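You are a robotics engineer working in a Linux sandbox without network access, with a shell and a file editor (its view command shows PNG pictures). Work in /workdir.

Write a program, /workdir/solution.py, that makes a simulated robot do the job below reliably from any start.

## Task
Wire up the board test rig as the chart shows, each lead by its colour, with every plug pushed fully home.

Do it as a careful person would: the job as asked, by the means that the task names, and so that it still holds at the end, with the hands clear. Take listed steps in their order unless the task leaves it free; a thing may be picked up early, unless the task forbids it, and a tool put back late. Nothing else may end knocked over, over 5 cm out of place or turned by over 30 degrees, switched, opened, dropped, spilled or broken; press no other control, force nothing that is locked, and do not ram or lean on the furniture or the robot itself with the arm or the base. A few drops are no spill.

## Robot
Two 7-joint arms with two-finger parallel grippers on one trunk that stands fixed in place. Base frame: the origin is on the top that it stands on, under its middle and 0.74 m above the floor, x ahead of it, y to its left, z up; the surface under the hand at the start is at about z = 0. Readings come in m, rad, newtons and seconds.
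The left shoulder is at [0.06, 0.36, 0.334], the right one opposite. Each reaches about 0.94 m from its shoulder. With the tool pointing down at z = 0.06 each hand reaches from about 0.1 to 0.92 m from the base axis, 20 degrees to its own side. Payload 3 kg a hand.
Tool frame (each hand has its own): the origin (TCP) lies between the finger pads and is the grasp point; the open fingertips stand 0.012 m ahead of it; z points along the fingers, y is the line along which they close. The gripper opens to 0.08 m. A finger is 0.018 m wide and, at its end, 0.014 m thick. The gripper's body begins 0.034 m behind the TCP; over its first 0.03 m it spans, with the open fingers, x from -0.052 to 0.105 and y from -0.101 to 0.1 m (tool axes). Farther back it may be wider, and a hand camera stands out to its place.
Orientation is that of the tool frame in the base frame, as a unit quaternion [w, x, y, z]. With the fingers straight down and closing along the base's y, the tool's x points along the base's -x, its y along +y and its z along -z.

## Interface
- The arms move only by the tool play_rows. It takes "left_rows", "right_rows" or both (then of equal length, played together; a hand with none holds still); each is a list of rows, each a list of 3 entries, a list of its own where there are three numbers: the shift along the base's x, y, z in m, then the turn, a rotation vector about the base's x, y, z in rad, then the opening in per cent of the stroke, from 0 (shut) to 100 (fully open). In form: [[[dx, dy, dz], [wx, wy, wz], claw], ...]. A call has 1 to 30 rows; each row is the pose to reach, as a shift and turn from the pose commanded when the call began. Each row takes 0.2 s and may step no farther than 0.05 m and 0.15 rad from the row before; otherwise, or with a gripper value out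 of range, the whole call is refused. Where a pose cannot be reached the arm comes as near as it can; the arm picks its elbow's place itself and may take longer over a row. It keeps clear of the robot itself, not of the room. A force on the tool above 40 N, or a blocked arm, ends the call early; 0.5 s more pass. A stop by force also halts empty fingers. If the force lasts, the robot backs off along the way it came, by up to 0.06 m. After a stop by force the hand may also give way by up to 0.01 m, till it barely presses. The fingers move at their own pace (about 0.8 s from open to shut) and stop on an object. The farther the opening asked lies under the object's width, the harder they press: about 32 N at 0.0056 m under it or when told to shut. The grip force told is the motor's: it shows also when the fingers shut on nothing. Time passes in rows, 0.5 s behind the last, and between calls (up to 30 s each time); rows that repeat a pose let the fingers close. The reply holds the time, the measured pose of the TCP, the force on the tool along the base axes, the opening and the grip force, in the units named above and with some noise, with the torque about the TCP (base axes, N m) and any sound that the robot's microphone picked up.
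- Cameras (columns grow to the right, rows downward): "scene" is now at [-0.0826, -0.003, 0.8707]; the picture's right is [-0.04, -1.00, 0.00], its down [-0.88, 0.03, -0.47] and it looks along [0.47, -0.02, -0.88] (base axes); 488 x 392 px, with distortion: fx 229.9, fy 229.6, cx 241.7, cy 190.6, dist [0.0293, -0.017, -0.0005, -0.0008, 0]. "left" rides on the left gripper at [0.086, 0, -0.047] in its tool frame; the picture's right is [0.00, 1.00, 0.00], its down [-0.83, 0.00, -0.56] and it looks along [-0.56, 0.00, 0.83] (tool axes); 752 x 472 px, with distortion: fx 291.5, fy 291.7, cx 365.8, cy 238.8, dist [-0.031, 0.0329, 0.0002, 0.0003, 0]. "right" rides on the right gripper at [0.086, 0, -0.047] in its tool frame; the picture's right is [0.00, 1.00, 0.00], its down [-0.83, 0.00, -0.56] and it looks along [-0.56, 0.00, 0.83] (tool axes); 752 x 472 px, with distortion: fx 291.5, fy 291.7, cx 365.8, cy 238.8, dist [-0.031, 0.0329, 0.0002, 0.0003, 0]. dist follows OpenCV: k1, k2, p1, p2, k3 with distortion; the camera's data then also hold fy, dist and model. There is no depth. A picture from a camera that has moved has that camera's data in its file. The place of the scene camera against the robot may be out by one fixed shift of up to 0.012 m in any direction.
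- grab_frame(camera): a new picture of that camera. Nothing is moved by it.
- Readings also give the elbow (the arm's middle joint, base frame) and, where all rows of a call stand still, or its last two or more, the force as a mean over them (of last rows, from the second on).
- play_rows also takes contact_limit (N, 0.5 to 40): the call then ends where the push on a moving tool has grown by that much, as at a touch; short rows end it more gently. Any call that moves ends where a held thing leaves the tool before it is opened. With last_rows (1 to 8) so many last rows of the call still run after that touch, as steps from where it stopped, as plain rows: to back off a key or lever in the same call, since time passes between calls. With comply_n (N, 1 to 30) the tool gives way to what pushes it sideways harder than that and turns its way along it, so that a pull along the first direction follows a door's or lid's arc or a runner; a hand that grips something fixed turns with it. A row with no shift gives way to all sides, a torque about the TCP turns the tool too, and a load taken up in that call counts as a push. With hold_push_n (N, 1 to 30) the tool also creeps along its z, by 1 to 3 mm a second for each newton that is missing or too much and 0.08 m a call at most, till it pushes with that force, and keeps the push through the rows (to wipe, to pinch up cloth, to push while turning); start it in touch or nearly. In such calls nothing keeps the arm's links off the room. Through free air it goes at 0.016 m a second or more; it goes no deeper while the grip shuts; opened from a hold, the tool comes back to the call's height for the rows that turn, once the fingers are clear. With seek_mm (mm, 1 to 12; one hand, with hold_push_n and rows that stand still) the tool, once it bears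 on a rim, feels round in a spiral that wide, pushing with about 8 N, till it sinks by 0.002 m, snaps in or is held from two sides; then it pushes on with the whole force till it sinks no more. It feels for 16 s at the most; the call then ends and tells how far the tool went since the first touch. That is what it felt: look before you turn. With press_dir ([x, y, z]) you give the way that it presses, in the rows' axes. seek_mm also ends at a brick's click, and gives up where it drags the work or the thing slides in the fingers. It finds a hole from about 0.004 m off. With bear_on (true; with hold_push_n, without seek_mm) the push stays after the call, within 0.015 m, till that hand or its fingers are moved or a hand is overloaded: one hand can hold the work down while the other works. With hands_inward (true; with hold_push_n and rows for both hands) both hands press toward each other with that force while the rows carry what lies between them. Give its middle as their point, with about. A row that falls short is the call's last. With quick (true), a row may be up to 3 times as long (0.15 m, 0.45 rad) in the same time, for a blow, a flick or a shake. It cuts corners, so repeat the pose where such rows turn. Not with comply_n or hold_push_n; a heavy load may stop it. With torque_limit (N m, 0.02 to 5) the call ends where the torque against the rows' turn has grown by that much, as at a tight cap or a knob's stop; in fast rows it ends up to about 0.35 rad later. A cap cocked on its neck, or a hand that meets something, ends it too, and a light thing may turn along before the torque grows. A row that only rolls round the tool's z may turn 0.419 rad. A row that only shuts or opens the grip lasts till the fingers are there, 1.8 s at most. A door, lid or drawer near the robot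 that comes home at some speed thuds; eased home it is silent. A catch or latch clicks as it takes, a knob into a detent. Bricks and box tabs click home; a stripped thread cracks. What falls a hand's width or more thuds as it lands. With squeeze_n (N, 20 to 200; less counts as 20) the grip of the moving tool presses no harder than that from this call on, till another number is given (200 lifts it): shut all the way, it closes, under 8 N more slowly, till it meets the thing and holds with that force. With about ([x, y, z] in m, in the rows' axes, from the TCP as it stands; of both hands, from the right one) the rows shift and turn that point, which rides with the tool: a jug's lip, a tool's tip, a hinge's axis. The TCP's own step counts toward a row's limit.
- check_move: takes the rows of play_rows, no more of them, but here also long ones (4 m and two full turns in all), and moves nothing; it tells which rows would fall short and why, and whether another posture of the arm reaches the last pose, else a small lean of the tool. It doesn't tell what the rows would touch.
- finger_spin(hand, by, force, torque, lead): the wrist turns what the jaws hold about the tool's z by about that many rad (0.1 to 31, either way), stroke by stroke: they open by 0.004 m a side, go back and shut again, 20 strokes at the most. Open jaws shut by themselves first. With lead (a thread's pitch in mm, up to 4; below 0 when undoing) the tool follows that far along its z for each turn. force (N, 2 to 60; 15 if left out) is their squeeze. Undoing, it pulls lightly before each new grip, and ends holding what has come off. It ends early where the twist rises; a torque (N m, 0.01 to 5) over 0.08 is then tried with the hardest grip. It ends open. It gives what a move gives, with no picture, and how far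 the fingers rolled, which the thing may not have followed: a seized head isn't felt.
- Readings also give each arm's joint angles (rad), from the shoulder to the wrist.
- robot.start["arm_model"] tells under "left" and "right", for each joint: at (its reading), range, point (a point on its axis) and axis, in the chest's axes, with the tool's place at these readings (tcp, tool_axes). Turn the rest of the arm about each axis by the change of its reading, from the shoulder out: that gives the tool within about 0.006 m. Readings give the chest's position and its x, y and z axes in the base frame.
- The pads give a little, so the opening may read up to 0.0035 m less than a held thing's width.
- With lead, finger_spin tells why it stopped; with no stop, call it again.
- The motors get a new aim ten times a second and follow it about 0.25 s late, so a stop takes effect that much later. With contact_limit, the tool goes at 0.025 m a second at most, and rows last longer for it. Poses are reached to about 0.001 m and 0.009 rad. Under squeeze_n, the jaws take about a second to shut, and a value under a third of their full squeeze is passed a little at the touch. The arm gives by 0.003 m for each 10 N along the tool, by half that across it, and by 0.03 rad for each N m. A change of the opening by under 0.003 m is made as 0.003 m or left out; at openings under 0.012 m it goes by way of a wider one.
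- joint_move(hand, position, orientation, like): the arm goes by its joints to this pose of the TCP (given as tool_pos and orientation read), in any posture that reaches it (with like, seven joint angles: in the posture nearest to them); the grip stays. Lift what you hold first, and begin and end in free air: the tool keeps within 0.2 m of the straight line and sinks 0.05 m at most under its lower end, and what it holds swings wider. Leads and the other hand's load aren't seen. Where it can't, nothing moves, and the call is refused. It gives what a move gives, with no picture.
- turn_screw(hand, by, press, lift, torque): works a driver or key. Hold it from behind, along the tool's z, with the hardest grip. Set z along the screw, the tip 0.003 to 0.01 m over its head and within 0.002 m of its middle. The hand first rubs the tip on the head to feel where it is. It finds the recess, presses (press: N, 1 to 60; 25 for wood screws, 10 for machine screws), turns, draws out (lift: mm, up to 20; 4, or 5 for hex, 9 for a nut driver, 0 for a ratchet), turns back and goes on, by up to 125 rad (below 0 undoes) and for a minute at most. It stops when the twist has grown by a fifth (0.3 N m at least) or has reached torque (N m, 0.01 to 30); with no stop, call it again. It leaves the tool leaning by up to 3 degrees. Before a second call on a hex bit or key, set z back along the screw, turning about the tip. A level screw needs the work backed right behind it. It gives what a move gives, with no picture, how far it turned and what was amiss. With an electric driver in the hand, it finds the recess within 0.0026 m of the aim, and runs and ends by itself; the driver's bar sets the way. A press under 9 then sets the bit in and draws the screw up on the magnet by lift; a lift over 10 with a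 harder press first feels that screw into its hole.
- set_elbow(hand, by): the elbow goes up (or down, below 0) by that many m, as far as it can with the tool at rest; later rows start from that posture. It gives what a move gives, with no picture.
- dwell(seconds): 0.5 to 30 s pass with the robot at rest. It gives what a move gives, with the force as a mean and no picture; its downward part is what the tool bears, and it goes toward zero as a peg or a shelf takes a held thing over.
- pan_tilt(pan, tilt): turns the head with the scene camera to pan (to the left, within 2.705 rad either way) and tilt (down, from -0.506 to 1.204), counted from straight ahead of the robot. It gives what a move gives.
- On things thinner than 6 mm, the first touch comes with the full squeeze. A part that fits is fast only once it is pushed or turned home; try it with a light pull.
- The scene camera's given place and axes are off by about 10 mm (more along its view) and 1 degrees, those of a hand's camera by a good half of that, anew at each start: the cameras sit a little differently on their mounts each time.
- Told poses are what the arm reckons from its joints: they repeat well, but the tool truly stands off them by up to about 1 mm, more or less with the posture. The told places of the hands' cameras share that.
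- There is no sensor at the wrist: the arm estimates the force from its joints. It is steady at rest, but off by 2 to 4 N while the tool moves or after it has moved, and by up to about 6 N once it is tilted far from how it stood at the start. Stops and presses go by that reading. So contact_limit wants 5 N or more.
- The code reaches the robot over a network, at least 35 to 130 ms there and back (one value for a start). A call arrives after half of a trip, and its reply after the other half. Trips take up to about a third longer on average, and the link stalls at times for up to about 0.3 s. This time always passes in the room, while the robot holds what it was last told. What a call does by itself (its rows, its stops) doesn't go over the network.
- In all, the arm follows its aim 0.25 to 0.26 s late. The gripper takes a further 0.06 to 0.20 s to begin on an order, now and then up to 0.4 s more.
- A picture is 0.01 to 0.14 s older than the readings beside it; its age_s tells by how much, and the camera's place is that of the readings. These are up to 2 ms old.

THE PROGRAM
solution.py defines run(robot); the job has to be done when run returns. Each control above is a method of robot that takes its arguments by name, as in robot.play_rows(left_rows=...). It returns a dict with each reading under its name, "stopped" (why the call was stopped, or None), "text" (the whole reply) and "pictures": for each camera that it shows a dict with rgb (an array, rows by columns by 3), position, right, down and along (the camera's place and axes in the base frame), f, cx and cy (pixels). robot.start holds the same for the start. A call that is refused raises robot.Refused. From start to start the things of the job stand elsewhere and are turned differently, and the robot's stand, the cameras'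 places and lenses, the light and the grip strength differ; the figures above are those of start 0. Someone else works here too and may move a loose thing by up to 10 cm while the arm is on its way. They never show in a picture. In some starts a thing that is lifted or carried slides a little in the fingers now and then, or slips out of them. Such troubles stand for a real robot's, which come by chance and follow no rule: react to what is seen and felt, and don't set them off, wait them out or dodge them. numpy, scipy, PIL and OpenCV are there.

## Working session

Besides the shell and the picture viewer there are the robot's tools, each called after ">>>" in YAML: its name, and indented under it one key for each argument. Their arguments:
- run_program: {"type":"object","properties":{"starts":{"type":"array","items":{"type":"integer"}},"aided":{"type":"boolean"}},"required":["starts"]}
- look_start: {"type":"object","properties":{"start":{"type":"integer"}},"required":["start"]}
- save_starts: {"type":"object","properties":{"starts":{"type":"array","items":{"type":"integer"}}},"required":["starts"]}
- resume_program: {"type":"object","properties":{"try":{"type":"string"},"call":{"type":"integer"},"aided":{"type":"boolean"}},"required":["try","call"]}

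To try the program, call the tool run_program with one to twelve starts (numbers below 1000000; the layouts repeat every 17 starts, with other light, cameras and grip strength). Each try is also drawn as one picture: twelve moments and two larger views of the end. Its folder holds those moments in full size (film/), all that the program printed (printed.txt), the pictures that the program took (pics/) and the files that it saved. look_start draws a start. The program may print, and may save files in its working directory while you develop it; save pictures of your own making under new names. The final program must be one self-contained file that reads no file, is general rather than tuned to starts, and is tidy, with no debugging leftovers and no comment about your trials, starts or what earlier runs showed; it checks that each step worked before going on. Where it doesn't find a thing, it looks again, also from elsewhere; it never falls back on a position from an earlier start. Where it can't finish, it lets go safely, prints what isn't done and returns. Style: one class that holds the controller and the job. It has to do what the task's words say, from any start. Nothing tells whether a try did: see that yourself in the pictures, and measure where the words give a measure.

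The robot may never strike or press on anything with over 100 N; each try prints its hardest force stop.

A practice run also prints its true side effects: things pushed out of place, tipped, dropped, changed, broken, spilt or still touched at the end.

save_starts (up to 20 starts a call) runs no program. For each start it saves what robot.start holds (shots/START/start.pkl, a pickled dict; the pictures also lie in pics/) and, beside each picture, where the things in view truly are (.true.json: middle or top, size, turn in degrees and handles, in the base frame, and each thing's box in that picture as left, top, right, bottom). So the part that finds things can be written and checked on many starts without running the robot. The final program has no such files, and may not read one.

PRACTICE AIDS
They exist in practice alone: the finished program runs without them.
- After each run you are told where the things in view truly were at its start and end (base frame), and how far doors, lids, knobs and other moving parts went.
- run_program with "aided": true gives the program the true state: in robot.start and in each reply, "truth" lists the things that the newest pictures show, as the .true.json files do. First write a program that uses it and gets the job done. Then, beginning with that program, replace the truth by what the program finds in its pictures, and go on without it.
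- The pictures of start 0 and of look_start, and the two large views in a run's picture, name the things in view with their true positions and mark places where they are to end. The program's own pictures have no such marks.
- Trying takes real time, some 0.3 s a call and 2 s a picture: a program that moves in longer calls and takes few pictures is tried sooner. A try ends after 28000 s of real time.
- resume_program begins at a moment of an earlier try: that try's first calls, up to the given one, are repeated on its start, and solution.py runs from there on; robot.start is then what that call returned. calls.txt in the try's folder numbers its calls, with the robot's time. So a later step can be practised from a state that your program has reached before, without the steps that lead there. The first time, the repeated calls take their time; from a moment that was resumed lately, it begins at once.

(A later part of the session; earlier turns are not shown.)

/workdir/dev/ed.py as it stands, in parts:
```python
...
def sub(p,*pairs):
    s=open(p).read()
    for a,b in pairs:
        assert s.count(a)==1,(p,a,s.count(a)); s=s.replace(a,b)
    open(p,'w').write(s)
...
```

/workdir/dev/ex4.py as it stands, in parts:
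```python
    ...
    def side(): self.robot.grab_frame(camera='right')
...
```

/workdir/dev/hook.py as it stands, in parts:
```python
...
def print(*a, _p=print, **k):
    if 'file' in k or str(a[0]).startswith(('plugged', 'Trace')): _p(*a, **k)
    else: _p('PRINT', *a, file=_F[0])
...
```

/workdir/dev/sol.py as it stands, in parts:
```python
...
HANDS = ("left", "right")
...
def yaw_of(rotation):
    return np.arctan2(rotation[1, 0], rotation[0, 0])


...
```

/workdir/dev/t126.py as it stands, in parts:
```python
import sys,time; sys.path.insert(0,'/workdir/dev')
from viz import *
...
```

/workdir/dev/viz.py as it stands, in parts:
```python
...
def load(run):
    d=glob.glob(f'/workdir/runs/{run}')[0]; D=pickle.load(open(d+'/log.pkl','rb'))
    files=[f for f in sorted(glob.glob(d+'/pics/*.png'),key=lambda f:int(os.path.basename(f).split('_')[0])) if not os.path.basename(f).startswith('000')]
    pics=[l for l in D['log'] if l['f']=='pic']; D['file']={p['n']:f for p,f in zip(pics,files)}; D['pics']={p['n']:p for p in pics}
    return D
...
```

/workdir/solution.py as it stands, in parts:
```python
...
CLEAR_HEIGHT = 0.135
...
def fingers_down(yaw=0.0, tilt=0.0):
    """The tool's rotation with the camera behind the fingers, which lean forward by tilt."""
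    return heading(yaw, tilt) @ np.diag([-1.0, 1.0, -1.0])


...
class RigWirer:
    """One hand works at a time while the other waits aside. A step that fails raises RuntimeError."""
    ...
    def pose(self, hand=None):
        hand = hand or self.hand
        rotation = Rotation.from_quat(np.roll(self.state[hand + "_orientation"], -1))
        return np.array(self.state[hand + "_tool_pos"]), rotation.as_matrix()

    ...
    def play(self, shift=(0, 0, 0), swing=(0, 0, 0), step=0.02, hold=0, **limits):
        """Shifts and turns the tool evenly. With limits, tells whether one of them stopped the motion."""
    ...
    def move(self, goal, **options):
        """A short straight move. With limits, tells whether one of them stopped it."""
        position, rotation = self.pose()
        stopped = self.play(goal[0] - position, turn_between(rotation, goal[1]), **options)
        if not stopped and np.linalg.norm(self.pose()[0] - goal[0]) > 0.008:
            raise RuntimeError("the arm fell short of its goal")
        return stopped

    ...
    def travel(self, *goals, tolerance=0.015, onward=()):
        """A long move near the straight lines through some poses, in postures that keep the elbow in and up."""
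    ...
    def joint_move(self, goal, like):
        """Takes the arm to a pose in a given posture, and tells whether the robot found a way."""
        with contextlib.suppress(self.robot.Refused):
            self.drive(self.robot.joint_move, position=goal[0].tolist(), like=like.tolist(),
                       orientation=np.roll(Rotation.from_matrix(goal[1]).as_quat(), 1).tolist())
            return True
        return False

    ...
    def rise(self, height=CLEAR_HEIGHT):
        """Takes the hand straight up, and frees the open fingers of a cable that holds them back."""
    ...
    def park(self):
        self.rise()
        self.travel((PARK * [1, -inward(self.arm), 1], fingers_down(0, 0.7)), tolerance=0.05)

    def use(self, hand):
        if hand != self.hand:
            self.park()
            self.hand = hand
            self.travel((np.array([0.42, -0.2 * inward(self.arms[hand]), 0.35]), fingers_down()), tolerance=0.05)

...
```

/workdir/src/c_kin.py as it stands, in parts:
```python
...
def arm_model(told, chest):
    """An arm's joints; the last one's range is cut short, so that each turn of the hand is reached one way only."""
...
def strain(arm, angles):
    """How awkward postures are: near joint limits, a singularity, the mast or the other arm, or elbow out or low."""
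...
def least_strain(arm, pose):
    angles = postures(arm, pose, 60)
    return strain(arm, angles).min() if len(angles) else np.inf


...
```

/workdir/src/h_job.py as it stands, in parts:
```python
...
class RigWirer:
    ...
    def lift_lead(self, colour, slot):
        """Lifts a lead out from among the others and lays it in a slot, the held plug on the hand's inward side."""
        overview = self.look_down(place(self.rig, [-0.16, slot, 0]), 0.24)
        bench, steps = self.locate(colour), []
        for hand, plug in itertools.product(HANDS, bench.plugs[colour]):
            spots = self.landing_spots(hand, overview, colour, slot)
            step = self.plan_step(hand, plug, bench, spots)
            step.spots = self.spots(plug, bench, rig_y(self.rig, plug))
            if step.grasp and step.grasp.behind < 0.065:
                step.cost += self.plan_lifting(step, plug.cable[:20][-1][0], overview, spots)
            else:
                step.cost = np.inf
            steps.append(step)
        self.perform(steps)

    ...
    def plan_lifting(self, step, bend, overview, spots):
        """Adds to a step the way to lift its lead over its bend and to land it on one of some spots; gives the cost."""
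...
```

View /tmp/m.png

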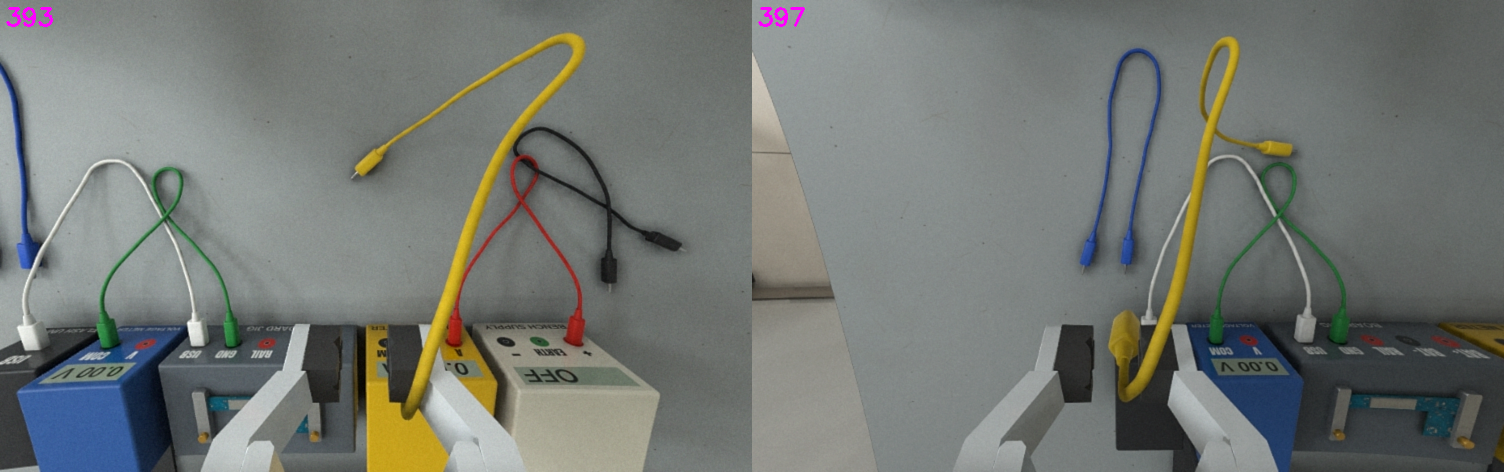

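```bash
cd /workdir; python3 - <<'E'
import sys; sys.path.insert(0,'/workdir/dev')
from ed import *
sub('h_job.py',
('''        """Lifts a lead out from among the others and lays it in a slot, the held plug on the hand's inward side."""
''','''        """Lifts a lead out from among the others and lays it in a slot, the held plug on the hand's inward side.

        A lead is lifted only by a plug's body. If the fingers have no room there, that plug is first laid better.
        """
'''),
('''            if step.grasp and step.grasp.behind < 0.065:
                step.cost += self.plan_lifting(step, plug.cable[:20][-1][0], overview, spots)
            else:
                step.cost = np.inf
''','''            liftable = step.grasp and step.grasp.on_body
            step.cost += self.plan_lifting(step, plug.cable[:20][-1][0], overview, spots) if liftable else 8
'''))
E
diff -r src dev/src_v11; cat src/c_kin.py; grep -n -B14 -A8 'forearm' runs/040_start125/notes.txt | cut -c1-260 | head -60
```

```text
diff -r src/g_plan.py dev/src_v11/g_plan.py
189c189
<         pose = spot + [-grasp.behind, 0, np.clip(grasp.tool[0][2], 0.014, 0.017)], fingers_down(0, grasp.tilt)
---
>         pose = spot + [-grasp.behind, 0, min(grasp.tool[0][2], 0.017)], fingers_down(0, grasp.tilt)
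diff -r src/h_job.py dev/src_v11/h_job.py
566,569c566
<         """Lifts a lead out from among the others and lays it in a slot, the held plug on the hand's inward side.
< 
<         A lead is lifted only by a plug's body. If the fingers have no room there, that plug is first laid better.
<         """
---
>         """Lifts a lead out from among the others and lays it in a slot, the held plug on the hand's inward side."""
576,577c573,576
<             liftable = step.grasp and step.grasp.on_body
<             step.cost += self.plan_lifting(step, plug.cable[:20][-1][0], overview, spots) if liftable else 8
---
>             if step.grasp and step.grasp.behind < 0.065:
>                 step.cost += self.plan_lifting(step, plug.cable[:20][-1][0], overview, spots)
>             else:
>                 step.cost = np.inf

# ---------------------------------------------------------------- the arms

def arm_model(told, chest):
    """An arm's joints; the last one's range is cut short, so that each turn of the hand is reached one way only."""
    axes, ranges = np.array(told["axis"]), np.array(told["range"])
    ranges[6] = np.clip(ranges[6], -3.0, 3.0)
    return SimpleNamespace(
        at=np.array(told["at"]), range=ranges, point=np.array(told["point"]) + chest,
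        axis=axes / np.linalg.norm(axes, axis=1, keepdims=True),
        tool=(np.array(told["tcp"]) + chest, np.array(told["tool_axes"]).T))


def turns(axis, angles):
    return turn(np.outer(angles, axis))


def forward(arm, angles):
    """For each row of joint angles: the tool's position and rotation, and the joints' points and axes."""
    rotation, shift = np.tile(np.eye(3), (len(angles), 1, 1)), np.zeros((len(angles), 3))
    points, axes = [], []
    for point, axis, angle in zip(arm.point, arm.axis, (angles - arm.at).T):
        points.append(rotation @ point + shift)
        axes.append(rotation @ axis)
        rotation = rotation @ turns(axis, angle)
        shift = points[-1] - rotation @ point
    return rotation @ arm.tool[0] + shift, rotation @ arm.tool[1], np.stack(points, 1), np.stack(axes, 1)


def angle_about(axis, start, end):
    start, end = (v - np.outer(v @ axis, axis) for v in (np.atleast_2d(start), np.atleast_2d(end)))
    return np.arctan2(np.cross(start, end) @ axis, np.sum(start * end, 1))


def two_turns(a, b, start, end, branch):
    """The angles about a and about b that carry start to end, b turning first; NaN where there are none."""
    cosine, normal = a @ b, np.cross(a, b)
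    along_a = (cosine * (start @ b) - end @ a) / (cosine ** 2 - 1)
    along_b = (cosine * (end @ a) - start @ b) / (cosine ** 2 - 1)
    rest = np.sum(start * start, -1) - along_a ** 2 - along_b ** 2 - 2 * along_a * along_b * cosine
    rest = branch * np.sqrt(np.where(rest >= 0, rest, np.nan) / (normal @ normal))
    between = np.outer(along_a, a) + np.outer(along_b, b) + np.outer(rest, normal)
    return angle_about(a, between, end), angle_about(b, start, between)


def postures(arm, pose, count):
    """Joint angles that reach a pose: every solution for count settings of the last joint."""
    axis, point = arm.axis, arm.point
    whole = compose(pose, invert(arm.tool))
    last = np.linspace(*arm.range[6], count) - arm.at[6]
    wrist_turn = whole[1] @ turns(axis[6], -last)
    shoulder = np.einsum("nji,j->ni", wrist_turn, point[0] - place(whole, point[6])) + point[6] - point[4]
    forearm, upper_arm = point[4] - point[3], point[0] - point[3]
    cosine = ((forearm @ forearm + upper_arm @ upper_arm - np.sum(shoulder ** 2, 1))
              / (2 * np.linalg.norm(forearm) * np.linalg.norm(upper_arm)))
    straight = angle_about(axis[3], forearm, upper_arm)[0]
    elbow = straight - np.arccos(np.clip(cosine, -1, 1)) * np.sign(straight)
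    elbow_turn = turns(axis[3], elbow)
    bent = np.einsum("nji,j->ni", elbow_turn, upper_arm) - forearm
    solutions = []
    for wrist_branch, shoulder_branch in itertools.product((1, -1), repeat=2):
        fifth, sixth = two_turns(axis[4], axis[5], shoulder, bent, wrist_branch)
        real = np.isfinite(fifth) & (np.abs(cosine) < 1)
        fifth, sixth = np.nan_to_num([fifth, sixth])
        upper = wrist_turn @ (elbow_turn @ turns(axis[4], fifth) @ turns(axis[5], sixth)).swapaxes(1, 2)
        first, second = np.nan_to_num(two_turns(axis[0], axis[1], axis[2], upper @ axis[2], shoulder_branch))
        roll = (turns(axis[0], first) @ turns(axis[1], second)).swapaxes(1, 2) @ upper
        third = angle_about(axis[2], axis[3], roll @ axis[3])
        solutions.append(np.c_[first, second, third, elbow, fifth, sixth, last][real] + arm.at)
    middle = arm.range.mean(1)
    angles = (np.vstack(solutions) - middle + np.pi) % (2 * np.pi) - np.pi + middle
    return angles[(margins(arm, angles) > 0).all(1)]


def margins(arm, angles):
    """How far the joints are from their limits. A forearm that is turned over meets the upper arm sooner."""
    room = np.minimum(angles - arm.range[:, 0], arm.range[:, 1] - angles)
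    room[:, 3] -= np.interp(np.abs(angles[:, 4]), (2.1, 2.4, 2.65), (0.0, 0.135, 0.19))
    return room


def inward(arm):
    """1 or -1: the direction along y in which the other arm stands."""
    return -np.sign(arm.point[0, 1])


def strain(arm, angles):
    """How awkward postures are: near joint limits, a singularity, the mast or the other arm, or elbow out or low."""
    def over(amount):
        return np.maximum(amount, 0) ** 2

    tool, rotation, points, axes = forward(arm, angles)
    corners = tool[:, None] + HAND_CORNERS @ rotation.swapaxes(1, 2)
    margin = margins(arm, angles)
    jacobian = np.concatenate([np.cross(axes, tool[:, None] - points), 0.3 * axes], 2)
    shoulder, elbow, wrist = arm.point[0], points[:, 3], points[:, 5]
    outward = -inward(arm) * elbow[:, 1]
    other = np.array([shoulder, shoulder + [0.03, 0, 0.33], PARK * [1, -inward(arm), 1] + [-0.15, 0, 0.1]]) * [1, -1, 1]
    return ((20 * over(0.4 - margin) + 200 * over(0.15 - margin) + 2000 * over(0.05 - margin)).sum(1)
            + 300 * over(0.1 - np.linalg.svd(jacobian, compute_uv=False)[:, -1])
            + 3000 * over(outward - 0.35) + 100 * over(0.45 - elbow[:, 2]) + 2000 * over(0.03 - outward)
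            + 3000 * over(0.19 - segment_distance(elbow, *MAST))
            + sum(1500 * over(0.3 - segment_distance(wrist, *link)) for link in zip(other, other[1:]))
            + sum(5000 * over(0.18 - segment_distance(corners, base * [1, 1, 0], base)).sum(1)
                  for base in (shoulder, other[0]))
            + 5000 * over(0.11 - segment_distance(corners, *MAST)).sum(1)
            + 600 * over(inward(arm) * tool[:, 1] - 0.17)
            + 1000 * over(0.3 - outward) * (tool[:, 2] > PARK[2] - 0.01)
            + 3 * over(np.abs(angles[:, 0] - 1.6) - 0.4) + 100 * over(-angles[:, 1])
            + 0.5 * np.maximum(-angles[:, 4], 0) + 30 * over(-1.3 - angles[:, 4]))


def least_strain(arm, pose):
    angles = postures(arm, pose, 60)
    return strain(arm, angles).min() if len(angles) else np.inf


def easier_posture(arm, pose, angles):
    """The easiest posture that the arm can take from its present one without the tool straying from its pose."""
    options = np.vstack([postures(arm, pose, 240), angles])
    astray = np.max([np.linalg.norm(forward(arm, angles + share * (options - angles))[0] - pose[0], axis=1)
                     for share in (0.3, 0.6)], axis=0)
    return options[np.argmin(strain(arm, options) + np.sum((options - angles) ** 2, 1) + 1000 * (astray > 0.025))]


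def poses_between(start, goal):
    shift, swing = goal[0] - start[0], turn_between(start[1], goal[1])
    count = int(max(2, np.linalg.norm(shift) / 0.04, np.linalg.norm(swing) / 0.15)) + 1
    return [(start[0] + shift * k / count, turn(swing * k / count) @ start[1]) for k in range(count + 1)]


def ways_out(arm, angles, position):
    """Easy poses in the open with their joint angles, first those that a cramped arm reaches best.

    On its way there, the hand should neither sink nor swing out toward the chart.
    """
    options = []
    for x, z in itertools.product((0.42, 0.5), (0.3, 0.4)):
        pose = np.array([x, 0.7 * position[1], z]), fingers_down()
        for like in postures(arm, pose, 20):
            way = angles + np.linspace(0.2, 1, 6)[:, None] * (like - angles)
            costs, (xs, _, zs) = strain(arm, way), forward(arm, way)[0].T
            astray = 200 * max(position[2] - zs.min(), 0) + 10000 * max(xs.max() - 0.51, 0)
            options.append((costs.mean() + costs[-1] + astray, pose, like))
    return [option[1:] for option in sorted(options, key=lambda option: option[0])]


def plan_path(arm, angles, corners, onward, tolerance, gentle):
    """Poses with joint angles that lead along straight lines through corners in easy postures, or None.

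    The last posture is one from which the arm can go on smoothly through the poses onward.
    On a gentle path the poses are close together and the posture changes little.
    """
    poses, ends = corners[:1], []
    for start, goal in itertools.pairwise([*corners, *onward]):
        poses += poses_between(start, goal)[1:]
        ends.append(len(poses) - 1)
    last = ends[len(corners) - 2]
    choices, links, totals = [angles[None]], [], np.zeros(1)
    for k in range(1, len(poses)):
        options = postures(arm, poses[k], 240)
        if len(options):
            change = np.sum((options[:, None] - choices[-1]) ** 2, 2)
            sums = totals + (0.5 * change + 0.3 * change ** 2) * (20 if gentle or k > last else 1)
            totals = sums.min(1) + strain(arm, options) * (2 if k >= last and k in ends else 0.3)
            choices.append(options)
            links.append(sums.argmin(1))
        elif k <= last:
            return None
    index, path = totals.argmin(), [angles] * len(choices)
    for k in range(len(choices) - 1, 0, -1):
        path[k], index = choices[k][index], links[k - 1][index]

    def keeps_to_line(i, j):
        shares = np.linspace(0, 1, 9)[:, None]
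        positions, rotations, _, _ = forward(arm, path[i] + shares * (path[j] - path[i]))
        wanted = turn(shares * turn_between(poses[i][1], poses[j][1])) @ poses[i][1]
        astray = Rotation.from_matrix(rotations @ wanted.swapaxes(1, 2)).magnitude().max()
        return max(segment_distance(positions, poses[i][0], poses[j][0]).max(), astray / 10) < tolerance

    stops = [0]
    for end in ends[:len(corners) - 1]:
        while stops[-1] < end:
            i = stops[-1]
            farthest = min(end, i + 2) if gentle else end
            stops.append(next((j for j in range(farthest, i + 1, -1) if keeps_to_line(i, j)), i + 1))
    return [(poses[k], path[k]) for k in stops[1:]]
90-   #63 play_ l t125 [  3.    1.2 -26.2] -> [346.2 309.8  35.3] F [-2.6  0.1  2.9] g21.1 q    
91-= approach [346.6 309.5  15.8] e[-180.    22.9 -151.3]
92-   #64 play_ l t128 [  0.4  -0.3 -19.5] -> [347.2 309.3  16.5] F [-1.5 -1.8  2.4] g21.1 q    
93-   #65 play_ l t129 [0. 0. 0.] -> [347.2 309.3  16.5] F [-1.5 -1.9  2.4] g11.0 q    
94-   #66 play_ l t133 [ 0.   0.  78.5] -> [347.3 309.6  94.5] F [-2.1 -0.5 -1.4] g11.0 q [ 1.9  0.4 -1.1  2.9  2.1 -0.  -0.8]   
95-> lay_down (FETCH l <black [343.5 308.5   5.2] yaw 28 c1.88> >417 <at [-14.   0.] yaw 0.0 tilt 0.40 b0 l0 h0> land None cost -0.1)
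96-= laying_pose (0.545, [378.7 416.6  15.8] e[180.   22.9 180. ])
97-   #67 play_ l t136 [15.7 53.5  0.3] -> [362.4 363.4  94.6] F [-2.6 -4.4  1.1] g11.0 q [ 2.   0.6 -1.4  2.9  2.1  0.4 -1.2]   
98-   #68 play_ l t138 [16.3 53.2  0.4] -> [379.  415.9  95.2] F [-0.7 -1.4 -0.2] g11.0 q [ 1.8  0.8 -1.5  2.9  2.1  0.7 -1.5]   
99-   #69 play_ l t139 [ -0.3   0.7 -39.4] -> [379.1 416.6  55.4] F [-1.2 -0.6  1.5] g11.0 q    
100-   #70 play_ l t142 [ -0.4   0.  -39.6] -> [378.7 416.5  16.2] F [-0.5 -2.1  3.3] g11.0 q    
101-   #71 play_ l t143 [0. 0. 0.] -> [378.7 416.5  16.2] F [-0.3 -1.8  1.9] g19.9 q    
102-   #72 play_ l t154 [  0.    0.  233.8] -> [378.1 416.9 249.9] F [-0.4 -2.1 -0.3] g19.9 q [ 0.7 -0.5 -0.7  2.6  2.6 -0.5 -2.7]   
103-> locate (black)
104:   #73 joint l t160  -> [329.2 373.5 218.6] F [ 0.8 -2.9 -0.6] g19.9 q [ 0.9  0.4 -1.7  2.9  1.3  2.  -2.5]  STOP stopped (left hand): the arm was blocked (forearm on something outside); the commanded pose is now the measured one 
105:!! locate RuntimeError('stopped (left hand): the arm was blocked (forearm on something outside); the commanded pose is now the measured one')
106:PRINT Trouble: stopped (left hand): the arm was blocked (forearm on something outside); the commanded pose is now the measured one
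107-> let_go ()
108-   #74 play_ l t161 [ 0.   0.  31.4] -> [329.2 373.7 249.9] F [ 1.2 -4.7 -3. ] g19.9 q [ 1.1  0.6 -1.9  3.   1.4  2.2 -2.4]   
109-   #75 REFUSED joint_move it found no way there; nothing moved [330.4 359.6 249.1] [ 1.4  0.7 -2.1  3.   1.5  2.1 -2.2]
110-   #76 joint l t165  -> [500.3 262.  400.3] F [-2.3 -0.5 -0.9] g19.9 q [ 1.7  1.2 -2.1  2.2  1.   1.8 -0.6]   
111-   #77 joint l t167  -> [344.3 189.9 239.6] F [ 0.6  0.1 -0.9] g19.9 q [ 2.3  0.9 -2.   2.6  0.8  1.5 -0.2]   
112-   #78 PIC
113-= look_down <black [374.8 417.5   5.4] yaw 1 c1.99> <black [367.9 277.7   5.2] yaw -27 c1.91> <red [351.3 138.4   6. ] yaw -9 c1.95> <red [357.2 179.9   6.5] yaw -8 c1.95> <green [376.8  55.5   5.9] yaw 10 c1.99> <green [369.9  96.7   5.7] yaw 10 c1.97> <y
114-   #79 joint l t172  -> [344.8  -0.2 239.5] F [-1.7  2.1 -0.1] g19.9 q [ 2.3  0.9 -1.7  2.2  1.   1.6  0.1]   
```

```bash
cd /workdir; cat dev/t124.py; ls /tmp/rises.pkl; cat dev/mk.sh; cat dev/ex7.py | head -40; tail -12 dev/hook.py
```

```text
import sys; sys.path.insert(0,'/workdir/dev')
from viz import *
np.set_printoptions(precision=2)
st=pickle.load(open('shots/6/start.pkl','rb'))
arms={h:arm_model(st['arm_model'][h],np.array(st['chest position'])) for h in HANDS}
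cases=[]
for r in sorted(glob.glob('/workdir/runs/0[234][0-9]_*/log.pkl')):
    name=r.split('/')[-2]
    try: L=pickle.load(open(r,'rb'))['log']
    except Exception: continue
    C=[e for e in L if e['f']=='call']
    for a,b in zip(C,C[1:]):
        if b['name']!='play_rows': continue
        h=b['hand']; p0=np.array(a['state'][h+'_tool_pos']); p1=np.array(b['state'][h+'_tool_pos'])
        if p0[2]<0.1 and p1[2]>0.125 and np.linalg.norm((p1-p0)[:2])<0.006 and b['state'][h+'_finger_gap']>0.0145:
            q0=np.array(a['state'][h+'_joint angles']);q1=np.array(b['state'][h+'_joint angles'])
            R=Rotation.from_quat(np.roll(a['state'][h+'_orientation'],-1)).as_matrix()
            cases.append((name,b['n'],h,p0,p1,q0,q1,R))
pickle.dump(cases,open('/tmp/rises.pkl','wb'))
print(len(cases))
low=[c for c in cases if c[4][2]<0.14]
print('to 0.135:',len(low),[ (t,sum(c[6][4]>t for c in low)) for t in (1.5,2.0,2.4,2.6,2.7)])
for c in sorted(low,key=lambda c:-c[6][4])[:10]: print(c[0],c[1],c[2][0],c[3],c[4][2],c[5],c[6],'tilt %.2f'%np.arccos(-c[7][2,2]))
hi=[c for c in cases if c[4][2]>0.14 and int(c[0][:3]) in (35,39,40)]
print('high',len(hi),[ (t,sum(c[6][4]>t for c in hi)) for t in (1.5,2.0,2.4,2.6,2.7)])
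for lo,up in ((0,1),(1,1.3),(1.3,1.5),(1.5,1.7),(1.7,1.9),(1.9,2.1),(2.1,2.3),(2.3,3)):
    s=[c for c in hi if lo<=c[5][4]<up]; print(lo,up,len(s),'end q5>2.4:',sum(c[6][4]>2.4 for c in s),'strain>15:',sum(strain(arms[c[2]],c[6][None])[0]>15 for c in s))
for c in sorted(hi,key=lambda c:-c[6][4])[:40:3]: print(c[0],c[1],c[2][0],c[3],c[4][2],c[5],c[6],'tilt %.2f'%np.arccos(-c[7][2,2]))
/tmp/rises.pkl
cd /workdir; cat src/[a-h]_*.py > dev/sol.py
if [ "$1" = final ]; then cp dev/sol.py solution.py; else cat dev/sol.py dev/hook.py $1 > solution.py; fi
python3 -c "import solution" && python3 -m pyflakes dev/sol.py 2>/dev/null; rm -rf __pycache__

def _exp(self):
    self.wiring = CHART
    self.find_rig()
    RigWirer.lift_wanted = lambda s, a, b: True
    globals()['crossing_leads'] = lambda l, c: ['red'] if c == 'white' and not _ST.__dict__.get('once') else []
    def lp(arm, rig, spot, grasp):
        side, top = inward(arm), HANG_HEIGHT - grasp.behind
        return [(place((spot, rig[1]), [-back, side * aside, max(top - drop, 0.13)]), rig[1] @ fingers_down(0, grasp.tilt))
            for back, aside, drop in ((0.02, 0.02, 0.0), (0.02, 0.02, 0.06), (0.07, 0.025, 0.15), (0.11, 0.035, 0.25), (0.09, 0.07, 0.32))]
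    globals()['landing_path'] = lp
    self.attempt(self.advance, 'white'); _ST.once = True
    self.look_down(place(self.rig, [-0.1, -0.15, 0]))
    print([(t['name'], t['centre'], t['yaw'], t['tilt']) for t in _ST.truth if 'white test' in t['name']])
    for k in range(2):
        if self.free_sockets('white'): self.attempt(self.advance, 'white')
    self.look_down(place(self.rig, [-0.1, -0.15, 0]))
    print([(t['name'], t['centre'], t['yaw'], t['tilt']) for t in _ST.truth if 'white test' in t['name']])
RigWirer.run = _exp
for _n in ('adjust', 'socket_offset', 'next_action', 'crossings', 'sweep_start', 'laying_pose', 'plug_at_socket', 'hold_on'):
    if _n != 'hold_on': globals()[_n] = _wrap(globals()[_n], False, False)
fit_plug = _wrap(fit_plug, False, False, lambda a, k: a[5] not in (4.0, 5.0))
def print(*a, _p=print, **k):
    if 'file' in k or str(a[0]).startswith(('plugged', 'Trace')): _p(*a, **k)
    else: _p('PRINT', *a, file=_F[0])
def run(robot):
    _F[0] = open('notes.txt', 'w'); w = RigWirer(_Proxy(robot))
    try: w.run()
    except Exception: _say(_tb.format_exc()); print('Trace', _tb.format_exc()[-400:])
    print('plugged', len(w.plugged), 't', _ST.clock, 'calls', _ST.n)
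    _pk.dump(dict(log=_LOG, rigs=w.rigs, nominal=w.nominal, error=w.mount_error, plugged=w.plugged), open('log.pkl', 'wb'))
```

```bash
cd /workdir; python3 dev/t124.py | head -0; cat > dev/t131.py <<'E'
import sys; sys.path.insert(0,'/workdir/dev')
from viz import *
np.set_printoptions(precision=2)
st=pickle.load(open('shots/6/start.pkl','rb'))
arms={h:arm_model(st['arm_model'][h],np.array(st['chest position'])) for h in HANDS}
cases=pickle.load(open('/tmp/rises.pkl','rb'))
hi=[c for c in cases if c[4][2]>0.14 and int(c[0][:3]) in (35,39,40) ]
bad=[c for c in hi if strain(arms[c[2]],c[6][None])[0]>15]
print(len(hi),len(bad))
for c in bad: print(c[0][4:],c[1],c[2][0],c[3],c[5],c[6],'tilt %.2f'%np.arccos(-c[7][2,2]),'yaw %.1f'%yaw_of(-c[7]),'%.0f %.0f'%tuple(strain(arms[c[2]],np.array([c[5],c[6]]))), 'best %.0f'%least_strain(arms[c[2]],(c[4],c[7])), 'fwd %.0f'%least_strain(arms[c[2]],(np.r_[0.47,c[4][1:]],c[7])))
E
python3 dev/t131.py | sed 's/  */ /g'
```

```text
694 35
start101 284 r [ 0.38 -0.41 0.02] [ 1.4 0.85 -1.05 2.82 2.39 0.72 -1.78] [ 0.73 -0.48 -0.68 2.64 2.53 -0.55 -2.63] tilt 0.40 yaw 0.0 3 66 best 16 fwd 0
start101 443 r [ 0.35 -0.02 0.09] [ 1.75 0.28 -0.78 2.64 0.13 0.19 0.87] [ 1.94 -0.43 -1.03 2.55 -0.74 0.84 1.44] tilt 0.20 yaw -0.0 1 34 best 3 fwd 0
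start86 137 l [0.38 0.42 0.02] [ 1.36 0.83 -1.05 2.81 2.39 0.7 -1.8 ] [ 0.71 -0.47 -0.68 2.64 2.53 -0.55 -2.64] tilt 0.40 yaw 0.0 2 63 best 13 fwd 0
start86 573 r [ 0.44 -0.02 0.09] [ 1.22 0.59 -0.21 2.06 2.21 -0.39 -1.23] [ 1.49 0.39 -0.64 1.96 2.83 -0.57 -1.98] tilt 0.50 yaw 0.0 2 18 best 1 fwd 0
start91 72 l [0.38 0.42 0.02] [ 1.44 0.93 -1.07 2.82 2.38 0.79 -1.71] [ 0.75 -0.48 -0.71 2.64 2.5 -0.56 -2.61] tilt 0.40 yaw 0.0 3 70 best 13 fwd 0
start91 751 r [ 0.44 -0.02 0.08] [ 1.32 0.62 -0.28 2.12 2.04 -0.37 -1.01] [ 1.65 0.39 -0.8 1.97 2.84 -0.57 -1.98] tilt 0.54 yaw 0.0 2 20 best 1 fwd 0
start92 502 l [0.31 0.14 0.1 ] [ 1.05 -0.05 -0.36 2.94 -0.08 0.25 0.76] [ 1.03 -0.6 -0.34 2.85 -0.25 0.88 0.9 ] tilt 0.01 yaw -0.0 3 83 best 4 fwd 0
start94 93 l [0.37 0.44 0.02] [ 1.36 0.89 -1.08 2.85 2.39 0.8 -1.81] [ 0.7 -0.53 -0.73 2.66 2.5 -0.56 -2.67] tilt 0.41 yaw 0.0 4 82 best 53 fwd 0
start96 549 r [ 0.44 -0.02 0.08] [ 1.24 0.6 -0.22 2.09 2.14 -0.38 -1.13] [ 1.52 0.38 -0.67 1.96 2.85 -0.57 -1.99] tilt 0.50 yaw -0.0 2 22 best 1 fwd 0
start99 566 r [ 0.3 -0.22 0.06] [ 2.85 -0.27 -2.38 2.7 2.83 -0.03 -3.49] [ 1.32 -0.43 -0.76 2.66 2.86 -0.57 -3.45] tilt 0.28 yaw 1.1 700 653 best inf fwd 0
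start106 161 l [0.39 0.36 0.08] [ 1.81 0.67 -1.36 2.89 2.25 0.54 -1.61] [ 0.7 -0.43 -0.5 2.66 2.57 -0.47 -2.5 ] tilt 0.45 yaw -0.0 3 43 best 33 fwd 1
start106 567 r [ 0.39 -0.1 0.08] [ 0.87 0.42 0.02 2.25 2.49 -0.37 -1.66] [ 0.99 0.2 -0.2 2.2 2.85 -0.57 -2.11] tilt 0.27 yaw 0.0 2 22 best 1 fwd 0
start108 73 l [0.38 0.42 0.02] [ 1.45 0.93 -1.07 2.83 2.39 0.79 -1.71] [ 0.7 -0.48 -0.67 2.65 2.54 -0.54 -2.65] tilt 0.40 yaw -0.0 3 64 best 16 fwd 0
start108 721 r [ 0.44 -0.02 0.08] [ 1.36 0.62 -0.33 2.12 2.07 -0.35 -1.02] [ 1.64 0.39 -0.8 1.96 2.85 -0.57 -1.99] tilt 0.55 yaw 0.0 2 22 best 1 fwd 0
start111 96 l [0.37 0.44 0.02] [ 1.33 0.89 -1.08 2.84 2.37 0.8 -1.83] [ 0.67 -0.53 -0.73 2.66 2.51 -0.56 -2.72] tilt 0.40 yaw -0.0 3 80 best 12 fwd 0
start111 644 l [0.38 0.4 0.02] [ 1.43 0.82 -0.92 2.72 2.34 0.33 -0.95] [ 2.71 0.29 -2.63 2.57 2.88 -0.55 -2.18] tilt 0.40 yaw 0.7 1 28 best 17 fwd 0
start111 767 l [0.36 0.23 0.02] [-1.25 -0.8 2.23 2.69 2.62 0.34 -1.42] [ 0.32 -0.31 0.33 2.62 2.73 -0.47 -2.15] tilt 0.47 yaw -0.0 83 17 best 14 fwd 1
start111 973 l [0.37 0.24 0.02] [-1.29 -0.8 2.22 2.68 2.63 0.35 -1.47] [ 0.3 -0.3 0.32 2.62 2.72 -0.46 -2.16] tilt 0.48 yaw -0.0 84 16 best 14 fwd 1
start111 1417 l [0.37 0.24 0.02] [-1.31 -0.78 2.23 2.68 2.63 0.35 -1.48] [ 0.29 -0.3 0.33 2.62 2.73 -0.45 -2.17] tilt 0.47 yaw 0.0 82 16 best 13 fwd 1
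start111 1456 l [0.36 0.21 0.03] [ 1.98 0.89 -0.82 2.62 2.34 0.08 -0.6 ] [ 2.84 0.3 -2.04 2.54 2.68 -0.57 -1.58] tilt 0.55 yaw 0.4 1 23 best 9 fwd 1
start112 246 l [0.44 0.24 0.08] [ 1.8 0.67 -1.1 2.61 2.43 0.24 -1.51] [ 2.88 0.19 -2.41 2.45 2.81 -0.36 -2.38] tilt 0.55 yaw -0.0 0 25 best 2 fwd 1
start112 498 r [ 0.4 -0.28 0.02] [ 1.8 0.95 -0.9 2.64 2.42 0.29 -0.89] [ 2.84 0.26 -2.34 2.54 2.71 -0.5 -1.89] tilt 0.50 yaw -0.4 0 16 best 7 fwd 1
start113 547 r [ 0.44 -0.02 0.08] [ 1.2 0.59 -0.18 2.08 2.16 -0.4 -1.18] [ 1.5 0.39 -0.64 1.95 2.85 -0.58 -2. ] tilt 0.50 yaw 0.0 2 23 best 1 fwd 0
start115 337 l [0.44 0.11 0.08] [ 1.28 0.31 -0.63 2.67 -0.01 0. 0.71] [ 1.62 -0.44 -1.02 2.59 -0.85 0.73 1.23] tilt 0.28 yaw -0.0 1 52 best 1 fwd 0
start116 590 l [0.39 0.21 0.08] [ 2.14 0.8 -1.13 2.73 2.31 0.29 -1.08] [ 2.88 0.28 -2.24 2.56 2.85 -0.36 -2.23] tilt 0.53 yaw 0.0 1 31 best 7 fwd 1
start116 656 r [ 0.39 -0.12 0.08] [ 1.27 0.39 -0.34 2.41 2.31 -0.22 -1.37] [ 1.99 0.1 -1.2 2.29 2.87 -0.57 -2.13] tilt 0.36 yaw 0.0 1 26 best 4 fwd 0
start118 260 r [ 0.38 -0.41 0.02] [ 1.39 0.85 -1.05 2.81 2.39 0.72 -1.77] [ 0.72 -0.47 -0.67 2.64 2.53 -0.55 -2.62] tilt 0.40 yaw -0.0 3 65 best 17 fwd 0
start120 138 l [0.38 0.42 0.02] [ 1.35 0.81 -1.04 2.81 2.4 0.69 -1.83] [ 0.72 -0.48 -0.68 2.65 2.51 -0.55 -2.61] tilt 0.40 yaw -0.0 2 66 best 15 fwd 0
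start120 538 r [ 0.44 -0.15 0.08] [-1.84 -0.29 2.52 2.72 0.43 -0.04 0.3 ] [-0.37 -0.51 0.98 2.7 0.51 0.56 0.2 ] tilt 0.28 yaw -0.0 38 34 best 1 fwd 0
start121 178 l [0.44 0.06 0.08] [ 1.38 0.37 -0.63 2.58 0.02 0.05 0.78] [ 1.74 -0.29 -1.05 2.52 -0.74 0.67 1.25] tilt 0.30 yaw -0.0 0 17 best 1 fwd 0
start124 527 r [ 0.39 -0.25 0.09] [ 1.79 0.53 -0.9 2.66 2.17 -0.14 -0.7 ] [ 2.63 0.29 -2. 2.5 2.75 -0.57 -1.7 ] tilt 0.52 yaw -0.5 1 16 best 7 fwd 1
start125 72 l [0.38 0.42 0.02] [ 1.45 0.93 -1.07 2.83 2.39 0.79 -1.71] [ 0.69 -0.47 -0.67 2.64 2.55 -0.54 -2.66] tilt 0.40 yaw -0.0 3 62 best 16 fwd 0
start128 531 l [0.36 0.45 0.09] [ 1.65 0.62 -1.54 2.96 2.05 0.59 -1.77] [ 0.64 -0.56 -0.73 2.68 2.49 -0.57 -2.73] tilt 0.40 yaw -0.0 3 91 best 65 fwd 0
start133 600 r [ 0.39 -0.25 0.08] [ 1.89 0.52 -1.13 2.75 2.09 0.21 -1.2 ] [ 0.97 -0.23 -0.4 2.53 2.6 -0.57 -2.15] tilt 0.37 yaw 0.0 1 20 best 6 fwd 0
start135 285 r [ 0.38 -0.41 0.02] [ 1.4 0.85 -1.04 2.81 2.4 0.71 -1.78] [ 0.71 -0.47 -0.66 2.65 2.52 -0.55 -2.62] tilt 0.40 yaw 0.0 3 63 best 19 fwd 0Exception ignored on flushing sys.stdout:
BrokenPipeError: [Errno 32] Broken pipe
```

```bash
cd /workdir; cat > dev/ex8.py <<'E'

def _exp(self):
    for self.hand in HANDS:
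        self.opening[self.hand], (x, _, z) = 0.02, self.pose()[0]
        self.play([min(0.46 - x, 0), 0, max(0.52 - z, 0)], hold=2)
        self.park()
    np.set_printoptions(precision=2)
    cases = [('left', (0.38, 0.42), 0.4, 0.0, [1.45, 0.93, -1.07, 2.83, 2.39, 0.79, -1.71]), ('left', (0.37, 0.44), 0.4, 0, [1.36, 0.89, -1.08, 2.85, 2.39, 0.8, -1.81]),
             ('left', (0.39, 0.36), 0.45, 0, [1.81, .67, -1.36, 2.89, 2.25, .54, -1.61]),
             ('left', (0.43, 0.24), 0.55, 0, [1.8, 0.67, -1.1, 2.61, 2.43, 0.24, -1.51]), ('left', (0.39, 0.21), 0.53, 0, [2.14, 0.8, -1.13, 2.73, 2.31, 0.29, -1.08]),
             ('left', (0.43, 0.11), 0.28, 0, [1.28, 0.31, -0.63, 2.67, -0.01, 0., 0.71]), ('left', (0.43, 0.02), 0.5, 0, [1.24, 0.6, -0.22, 2.09, 2.14, -0.38, -1.13]),
             ('left', (0.39, 0.12), 0.36, 0, [1.27, 0.39, -0.34, 2.41, 2.31, -0.22, -1.37])]
    def rep(tag):
        q = self.angles
        print('plugged', tag, self.pose()[0], q, 'strain %.0f' % strain(self.arm, q[None])[0], 'elbow', np.array(self.state[self.hand + '_elbow']))
    for hand, xy, tilt, yaw, q in cases:
        self.use(hand)
        for variant in 'BC':
            low = np.r_[xy, 0.08], fingers_down(yaw, tilt)
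            try:
                self.travel((np.r_[xy, CLEAR_HEIGHT], low[1]), onward=[low, (np.r_[xy, 0.02], low[1])])
                self.move(low)
                if np.abs(self.angles - q).max() < 1.0: self.joint_move(low, np.array(q))
                rep('low')
                if variant == 'B':
                    self.rise(0.125); rep('  125')
                    self.play([0.47 - xy[0], 0, 0.125], step=0.006, contact_limit=10); rep('  B')
                else:
                    self.rise(0.125)
                    self.play([0.49 - xy[0], 0, 0.04], step=0.006, contact_limit=10); rep('  C1')
                    self.rise(0.25); rep('  C2')
                self.travel((np.array([0.42, 0.2, 0.3]), fingers_down()))
            except RuntimeError as e: print('plugged', 'ERR', e); self.rise(0.25)
RigWirer.run = _exp
E
cp solution.py dev/keep_sol.py; sh dev/mk.sh dev/ex8.py
```

```text
(no output)
```

>>> run_program:
  starts: [6]

```text
start 6: the program ran to its end; ended at 353 s after 157 calls; force stops 1, the hardest at 40 N; side effects: none; picture: runs/043_start6/film.png
truly, at the start (base frame, m): black rig lead middle [0.25, 0.238, 0.003]; red rig lead middle [0.24, 0.177, 0.004]; green rig lead middle [0.26, 0.057, 0.003]; yellow rig lead middle [0.281, -0.091, 0.004]; yellow test plug middle [0.393, -0.044, 0.006], turned -81.0 degrees; yellow test plug middle [0.401, -0.085, 0.006], turned -77.0 degrees; white rig lead middle [0.27, -0.099, 0.004]; white test plug middle [0.379, -0.144, 0.005], turned -126.0 degrees; white test plug middle [0.355, -0.179, 0.005], turned -119.0 degrees; blue rig lead middle [0.312, -0.27, 0.003]; blue test plug middle [0.429, -0.246, 0.006], turned -89.0 degrees; blue test plug middle [0.43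, -0.288, 0.006], turned -89.0 degrees
truly, at the end (base frame, m): black rig lead middle [0.25, 0.238, 0.003]; red rig lead middle [0.24, 0.177, 0.004]; green rig lead middle [0.26, 0.057, 0.003]; yellow rig lead middle [0.281, -0.091, 0.004]; white rig lead middle [0.27, -0.099, 0.004]; white test plug middle [0.379, -0.144, 0.005], turned -126.0 degrees; white test plug middle [0.355, -0.179, 0.005], turned -119.0 degrees; blue rig lead middle [0.312, -0.27, 0.003]; blue test plug middle [0.429, -0.246, 0.006], turned -89.0 degrees; blue test plug middle [0.43, -0.288, 0.006], turned -89.0 degrees
.67  0.05 -2.09  2.35  2.55 -0.44 -2.06] strain 5 elbow [0.11 0.31 0.65]
plugged low [0.39 0.21 0.08] [ 2.15  0.82 -1.14  2.73  2.31  0.31 -1.06] strain 1 elbow [-0.02  0.11  0.53]
plugged   C1 [0.49 0.21 0.16] [ 1.97  0.51 -1.31  2.61  1.66  0.12 -0.84] strain 1 elbow [0.07 0.17 0.6 ]
plugged   C2 [0.49 0.21 0.25] [ 2.39  0.7  -1.82  2.7   1.19  0.39 -0.42] strain 1 elbow [-0.02  0.17  0.59]
plugged low [0.43 0.11 0.08] [ 2.02  0.76 -1.11  2.54  1.46  0.41 -0.32] strain 0 elbow [0.02 0.11 0.54]
plugged   125 [0.43 0.11 0.13] [ 2.19  0.71 -1.32  2.6   1.27  0.46 -0.19] strain 0 elbow [-0.    0.13  0.56]
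plugged   B [0.47 0.11 0.25] [ 2.37  0.79 -1.76  2.51  0.94  0.78 -0.06] strain 0 elbow [-0.04  0.15  0.57]
plugged low [0.43 0.11 0.08] [ 2.02  0.76 -1.11  2.54  1.45  0.42 -0.32] strain 0 elbow [0.02 0.11 0.54]
plugged   C1 [0.49 0.11 0.17] [ 2.07  0.74 -1.41  2.47  1.12  0.59 -0.18] strain 0 elbow [0.02 0.13 0.56]
plugged   C2 [0.49 0.11 0.25] [ 2.27  0.78 -1.71  2.45  0.95  0.79 -0.09] strain 0 elbow [-0.02  0.14  0.57]
plugged low [0.43 0.02 0.08] [ 1.76  0.58 -0.84  2.56  0.15 -0.09  0.91] strain 0 elbow [0.08 0.13 0.57]
plugged   125 [0.43 0.02 0.12] [ 1.96  0.49 -1.05  2.59  0.14  0.02  0.88] strain 0 elbow [0.06 0.16 0.59]
plugged   B [0.47 0.02 0.25] [ 2.42  0.39 -1.66  2.49  0.09  0.33  0.76] strain 1 elbow [0.03 0.22 0.63]
plugged low [0.43 0.02 0.08] [ 1.76  0.58 -0.84  2.56  0.15 -0.1   0.92] strain 0 elbow [0.08 0.13 0.57]
plugged   C1 [0.49 0.02 0.17] [ 1.85  0.44 -1.08  2.47  0.09  0.11  0.79] strain 0 elbow [0.08 0.18 0.6 ]
plugged   C2 [0.49 0.02 0.25] [ 2.3   0.35 -1.58  2.45  0.02  0.32  0.78] strain 0 elbow [0.05 0.22 0.63]
plugged low [0.39 0.12 0.08] [ 1.25  0.39 -0.3   2.44  2.15 -0.23 -1.2 ] strain 2 elbow [0.14 0.18 0.6 ]
plugged   125 [0.39 0.12 0.12] [ 0.96  0.26 -0.03  2.41  2.29 -0.37 -1.42] strain 2 elbow [0.15 0.23 0.62]
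plugged   B [0.45 0.12 0.22] [ 1.04  0.2  -0.37  2.11  2.86 -0.57 -2.24] strain 26 elbow [0.16 0.26 0.63]
plugged low [0.39 0.12 0.08] [ 1.28  0.39 -0.32  2.45  2.14 -0.22 -1.18] strain 2 elbow [0.14 0.18 0.6 ]
plugged   C1 [0.49 0.12 0.17] [ 0.55  0.35  0.15  2.06  2.55 -0.51 -1.98] strain 6 elbow [0.21 0.25 0.6 ]
plugged   C2 [0.49 0.12 0.21] [ 0.83  0.29 -0.2   2.    2.86 -0.57 -2.29] strain 24 elbow [0.19 0.25 0.61]
plugged ERR stopped (left hand): the force on the tool passed its limit at 40 N (the readings are from after the stop); the commanded pose is now the measured one
plugged 0 t 352.7 calls 157
```

```bash
cd /workdir; cat runs/043_start6/printed.txt | sed 's/plugged//; s/  */ /g' | head -32; tail -12 runs/043_start6/notes.txt | cut -c1-250
```

```text
 low [0.38 0.42 0.08] [ 1.66 0.77 -1.38 2.91 2.14 0.67 -1.63] strain 2 elbow [0.12 0.12 0.55]
 125 [0.38 0.42 0.13] [ 1.9 0.73 -1.67 2.98 1.9 0.62 -1.47] strain 4 elbow [0.07 0.14 0.57]
 B [0.47 0.42 0.25] [ 1.94 0.87 -2. 2.76 1.31 0.82 -1.05] strain 0 elbow [0.05 0.13 0.56]
 low [0.38 0.42 0.08] [ 1.58 0.58 -1.37 2.88 2.15 0.52 -1.75] strain 2 elbow [0.14 0.17 0.59]
 C1 [0.49 0.42 0.17] [ 1.67 0.46 -1.61 2.69 1.49 0.41 -1.24] strain 0 elbow [0.13 0.21 0.62]
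 C2 [0.49 0.42 0.25] [ 1.94 0.72 -2. 2.71 1.23 0.7 -0.99] strain 0 elbow [0.06 0.16 0.59]
 low [0.37 0.44 0.08] [ 1.52 0.55 -1.4 2.9 2.12 0.52 -1.83] strain 2 elbow [0.15 0.19 0.6 ]
 125 [0.37 0.44 0.12] [ 1.9 0.51 -1.79 2.97 1.88 0.44 -1.64] strain 4 elbow [0.09 0.2 0.62]
 B [0.47 0.44 0.25] [ 1.97 0.73 -2.07 2.76 1.22 0.71 -1.05] strain 0 elbow [0.06 0.17 0.6 ]
 low [0.37 0.44 0.08] [ 1.53 0.55 -1.41 2.9 2.14 0.53 -1.84] strain 2 elbow [0.15 0.19 0.6 ]
 C1 [0.49 0.44 0.16] [ 1.59 0.44 -1.59 2.68 1.49 0.4 -1.3 ] strain 0 elbow [0.14 0.23 0.62]
 C2 [0.49 0.44 0.25] [ 1.89 0.7 -2. 2.7 1.23 0.7 -1.05] strain 0 elbow [0.07 0.17 0.6 ]
 low [0.39 0.36 0.08] [ 1.8 0.67 -1.32 2.88 2.27 0.5 -1.59] strain 3 elbow [0.09 0.14 0.57]
 125 [0.39 0.36 0.12] [ 2.08 0.53 -1.64 2.92 2.05 0.35 -1.47] strain 2 elbow [0.06 0.18 0.61]
 B [0.47 0.36 0.25] [ 2.26 0.72 -2.09 2.81 1.22 0.57 -0.83] strain 1 elbow [0. 0.18 0.6 ]
 low [0.39 0.36 0.08] [ 1.79 0.67 -1.31 2.87 2.28 0.5 -1.6 ] strain 3 elbow [0.09 0.14 0.57]
 C1 [0.49 0.36 0.16] [ 1.82 0.45 -1.57 2.7 1.61 0.3 -1.2 ] strain 1 elbow [0.11 0.21 0.62]
 C2 [0.49 0.36 0.25] [ 2.14 0.72 -2. 2.75 1.26 0.59 -0.87] strain 0 elbow [0.02 0.17 0.59]
 low [0.43 0.24 0.08] [ 1.87 0.7 -1.12 2.65 2.44 0.27 -1.46] strain 1 elbow [0.06 0.12 0.55]
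 125 [0.43 0.24 0.12] [ 1.99 0.52 -1.28 2.68 2.31 0.13 -1.45] strain 1 elbow [0.06 0.17 0.6 ]
 B [0.47 0.24 0.25] [ 2.81 0.11 -2.33 2.39 2.67 -0.37 -2.25] strain 9 elbow [0.1 0.31 0.65]
 low [0.43 0.24 0.08] [ 1.87 0.7 -1.11 2.64 2.45 0.27 -1.46] strain 0 elbow [0.06 0.12 0.55]
 C1 [0.49 0.24 0.17] [ 1.73 0.3 -1.15 2.54 2. -0.06 -1.35] strain 1 elbow [0.11 0.22 0.63]
 C2 [0.49 0.24 0.25] [ 1.33 -0.05 -0.79 2.38 2.34 -0.43 -1.93] strain 3 elbow [0.13 0.33 0.65]
 low [0.39 0.21 0.08] [ 2.15 0.82 -1.14 2.73 2.31 0.31 -1.06] strain 1 elbow [-0.02 0.11 0.53]
 125 [0.39 0.21 0.12] [ 2.27 0.62 -1.32 2.78 2.13 0.16 -1.02] strain 1 elbow [-0.01 0.15 0.58]
 B [0.47 0.21 0.25] [ 2.67 0.05 -2.09 2.35 2.55 -0.44 -2.06] strain 5 elbow [0.11 0.31 0.65]
 low [0.39 0.21 0.08] [ 2.15 0.82 -1.14 2.73 2.31 0.31 -1.06] strain 1 elbow [-0.02 0.11 0.53]
 C1 [0.49 0.21 0.16] [ 1.97 0.51 -1.31 2.61 1.66 0.12 -0.84] strain 1 elbow [0.07 0.17 0.6 ]
 C2 [0.49 0.21 0.25] [ 2.39 0.7 -1.82 2.7 1.19 0.39 -0.42] strain 1 elbow [-0.02 0.17 0.59]
 low [0.43 0.11 0.08] [ 2.02 0.76 -1.11 2.54 1.46 0.41 -0.32] strain 0 elbow [0.02 0.11 0.54]
 125 [0.43 0.11 0.13] [ 2.19 0.71 -1.32 2.6 1.27 0.46 -0.19] strain 0 elbow [-0. 0.13 0.56]
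   #146 joint l t326  -> [419.9 113.  375.2] F [-0.3 -2.6 -1.2] g19.9 q [ 0.05 -0.42  0.49  2.34  0.21  1.18  0.43]   
   #147 joint l t328  -> [420.2 142.7 350. ] F [-1.8 -1.3  1.3] g19.9 q [ 0.88 -0.42 -0.31  2.44 -0.14  1.11  0.66]   
   #148 joint l t332  -> [420.4 171.  324.9] F [ 0.1 -2.  -0.6] g19.9 q [ 2.45  0.85 -2.13  2.47  0.72  1.3  -0.11]   
   #149 joint l t333  -> [420.6 200.7 299.9] F [ 0.1 -2.4  0.2] g19.9 q [ 2.35  0.95 -2.08  2.53  0.83  1.32 -0.26]   
   #150 joint l t334  -> [402.8 152.5 201. ] F [ 0.  -1.3  1. ] g19.9 q [ 2.54  0.85 -1.8   2.73  1.1   0.79 -0.16]   
   #151 joint l t336  -> [390.3 120.4 135.4] F [ 0.2 -0.3  1.6] g19.9 q [ 2.4   0.67 -1.4   2.73  1.31  0.35 -0.15]   
   #152 play_ l t337 [ -0.3  -0.4 -55.4] -> [389.6 120.1  79.2] F [ 0.4 -2.5  1.5] g19.9 q    
   #153 joint l t339  -> [389.8 119.8  80.1] F [-0.4 -1.8  0.1] g19.9 q [ 1.28  0.39 -0.32  2.45  2.14 -0.22 -1.18]   
   #154 play_ l t342 [ 0.   0.  44.9] -> [389.9 119.7 125.1] F [ 0.7 -0.9 -0.2] g19.9 q [ 0.98  0.26 -0.04  2.42  2.27 -0.36 -1.41]   
   #155 play_ l t347 [100.   0.  40.] -> [490.1 119.6 165. ] F [-2.4 -0.5  1.2] g19.9 q [ 0.55  0.35  0.15  2.06  2.55 -0.51 -1.98]   
   #156 play_ l t350 [ 0.  0. 85.] -> [489.6 119.9 209.7] F [-0.6 -1.  -1.5] g19.9 q [ 0.83  0.29 -0.2   2.    2.86 -0.57 -2.29]   
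   #157 joint l t353  -> [629.3  51.2 250. ] F [-0.3 -3.   3.2] g19.9 q [ 0.57  0.31  0.1   2.04  1.66 -0.11 -1.63]  STOP stopped (left hand): the force on the tool passed its limit at 40 N (the readings are from after the stop); the commanded pose i
```

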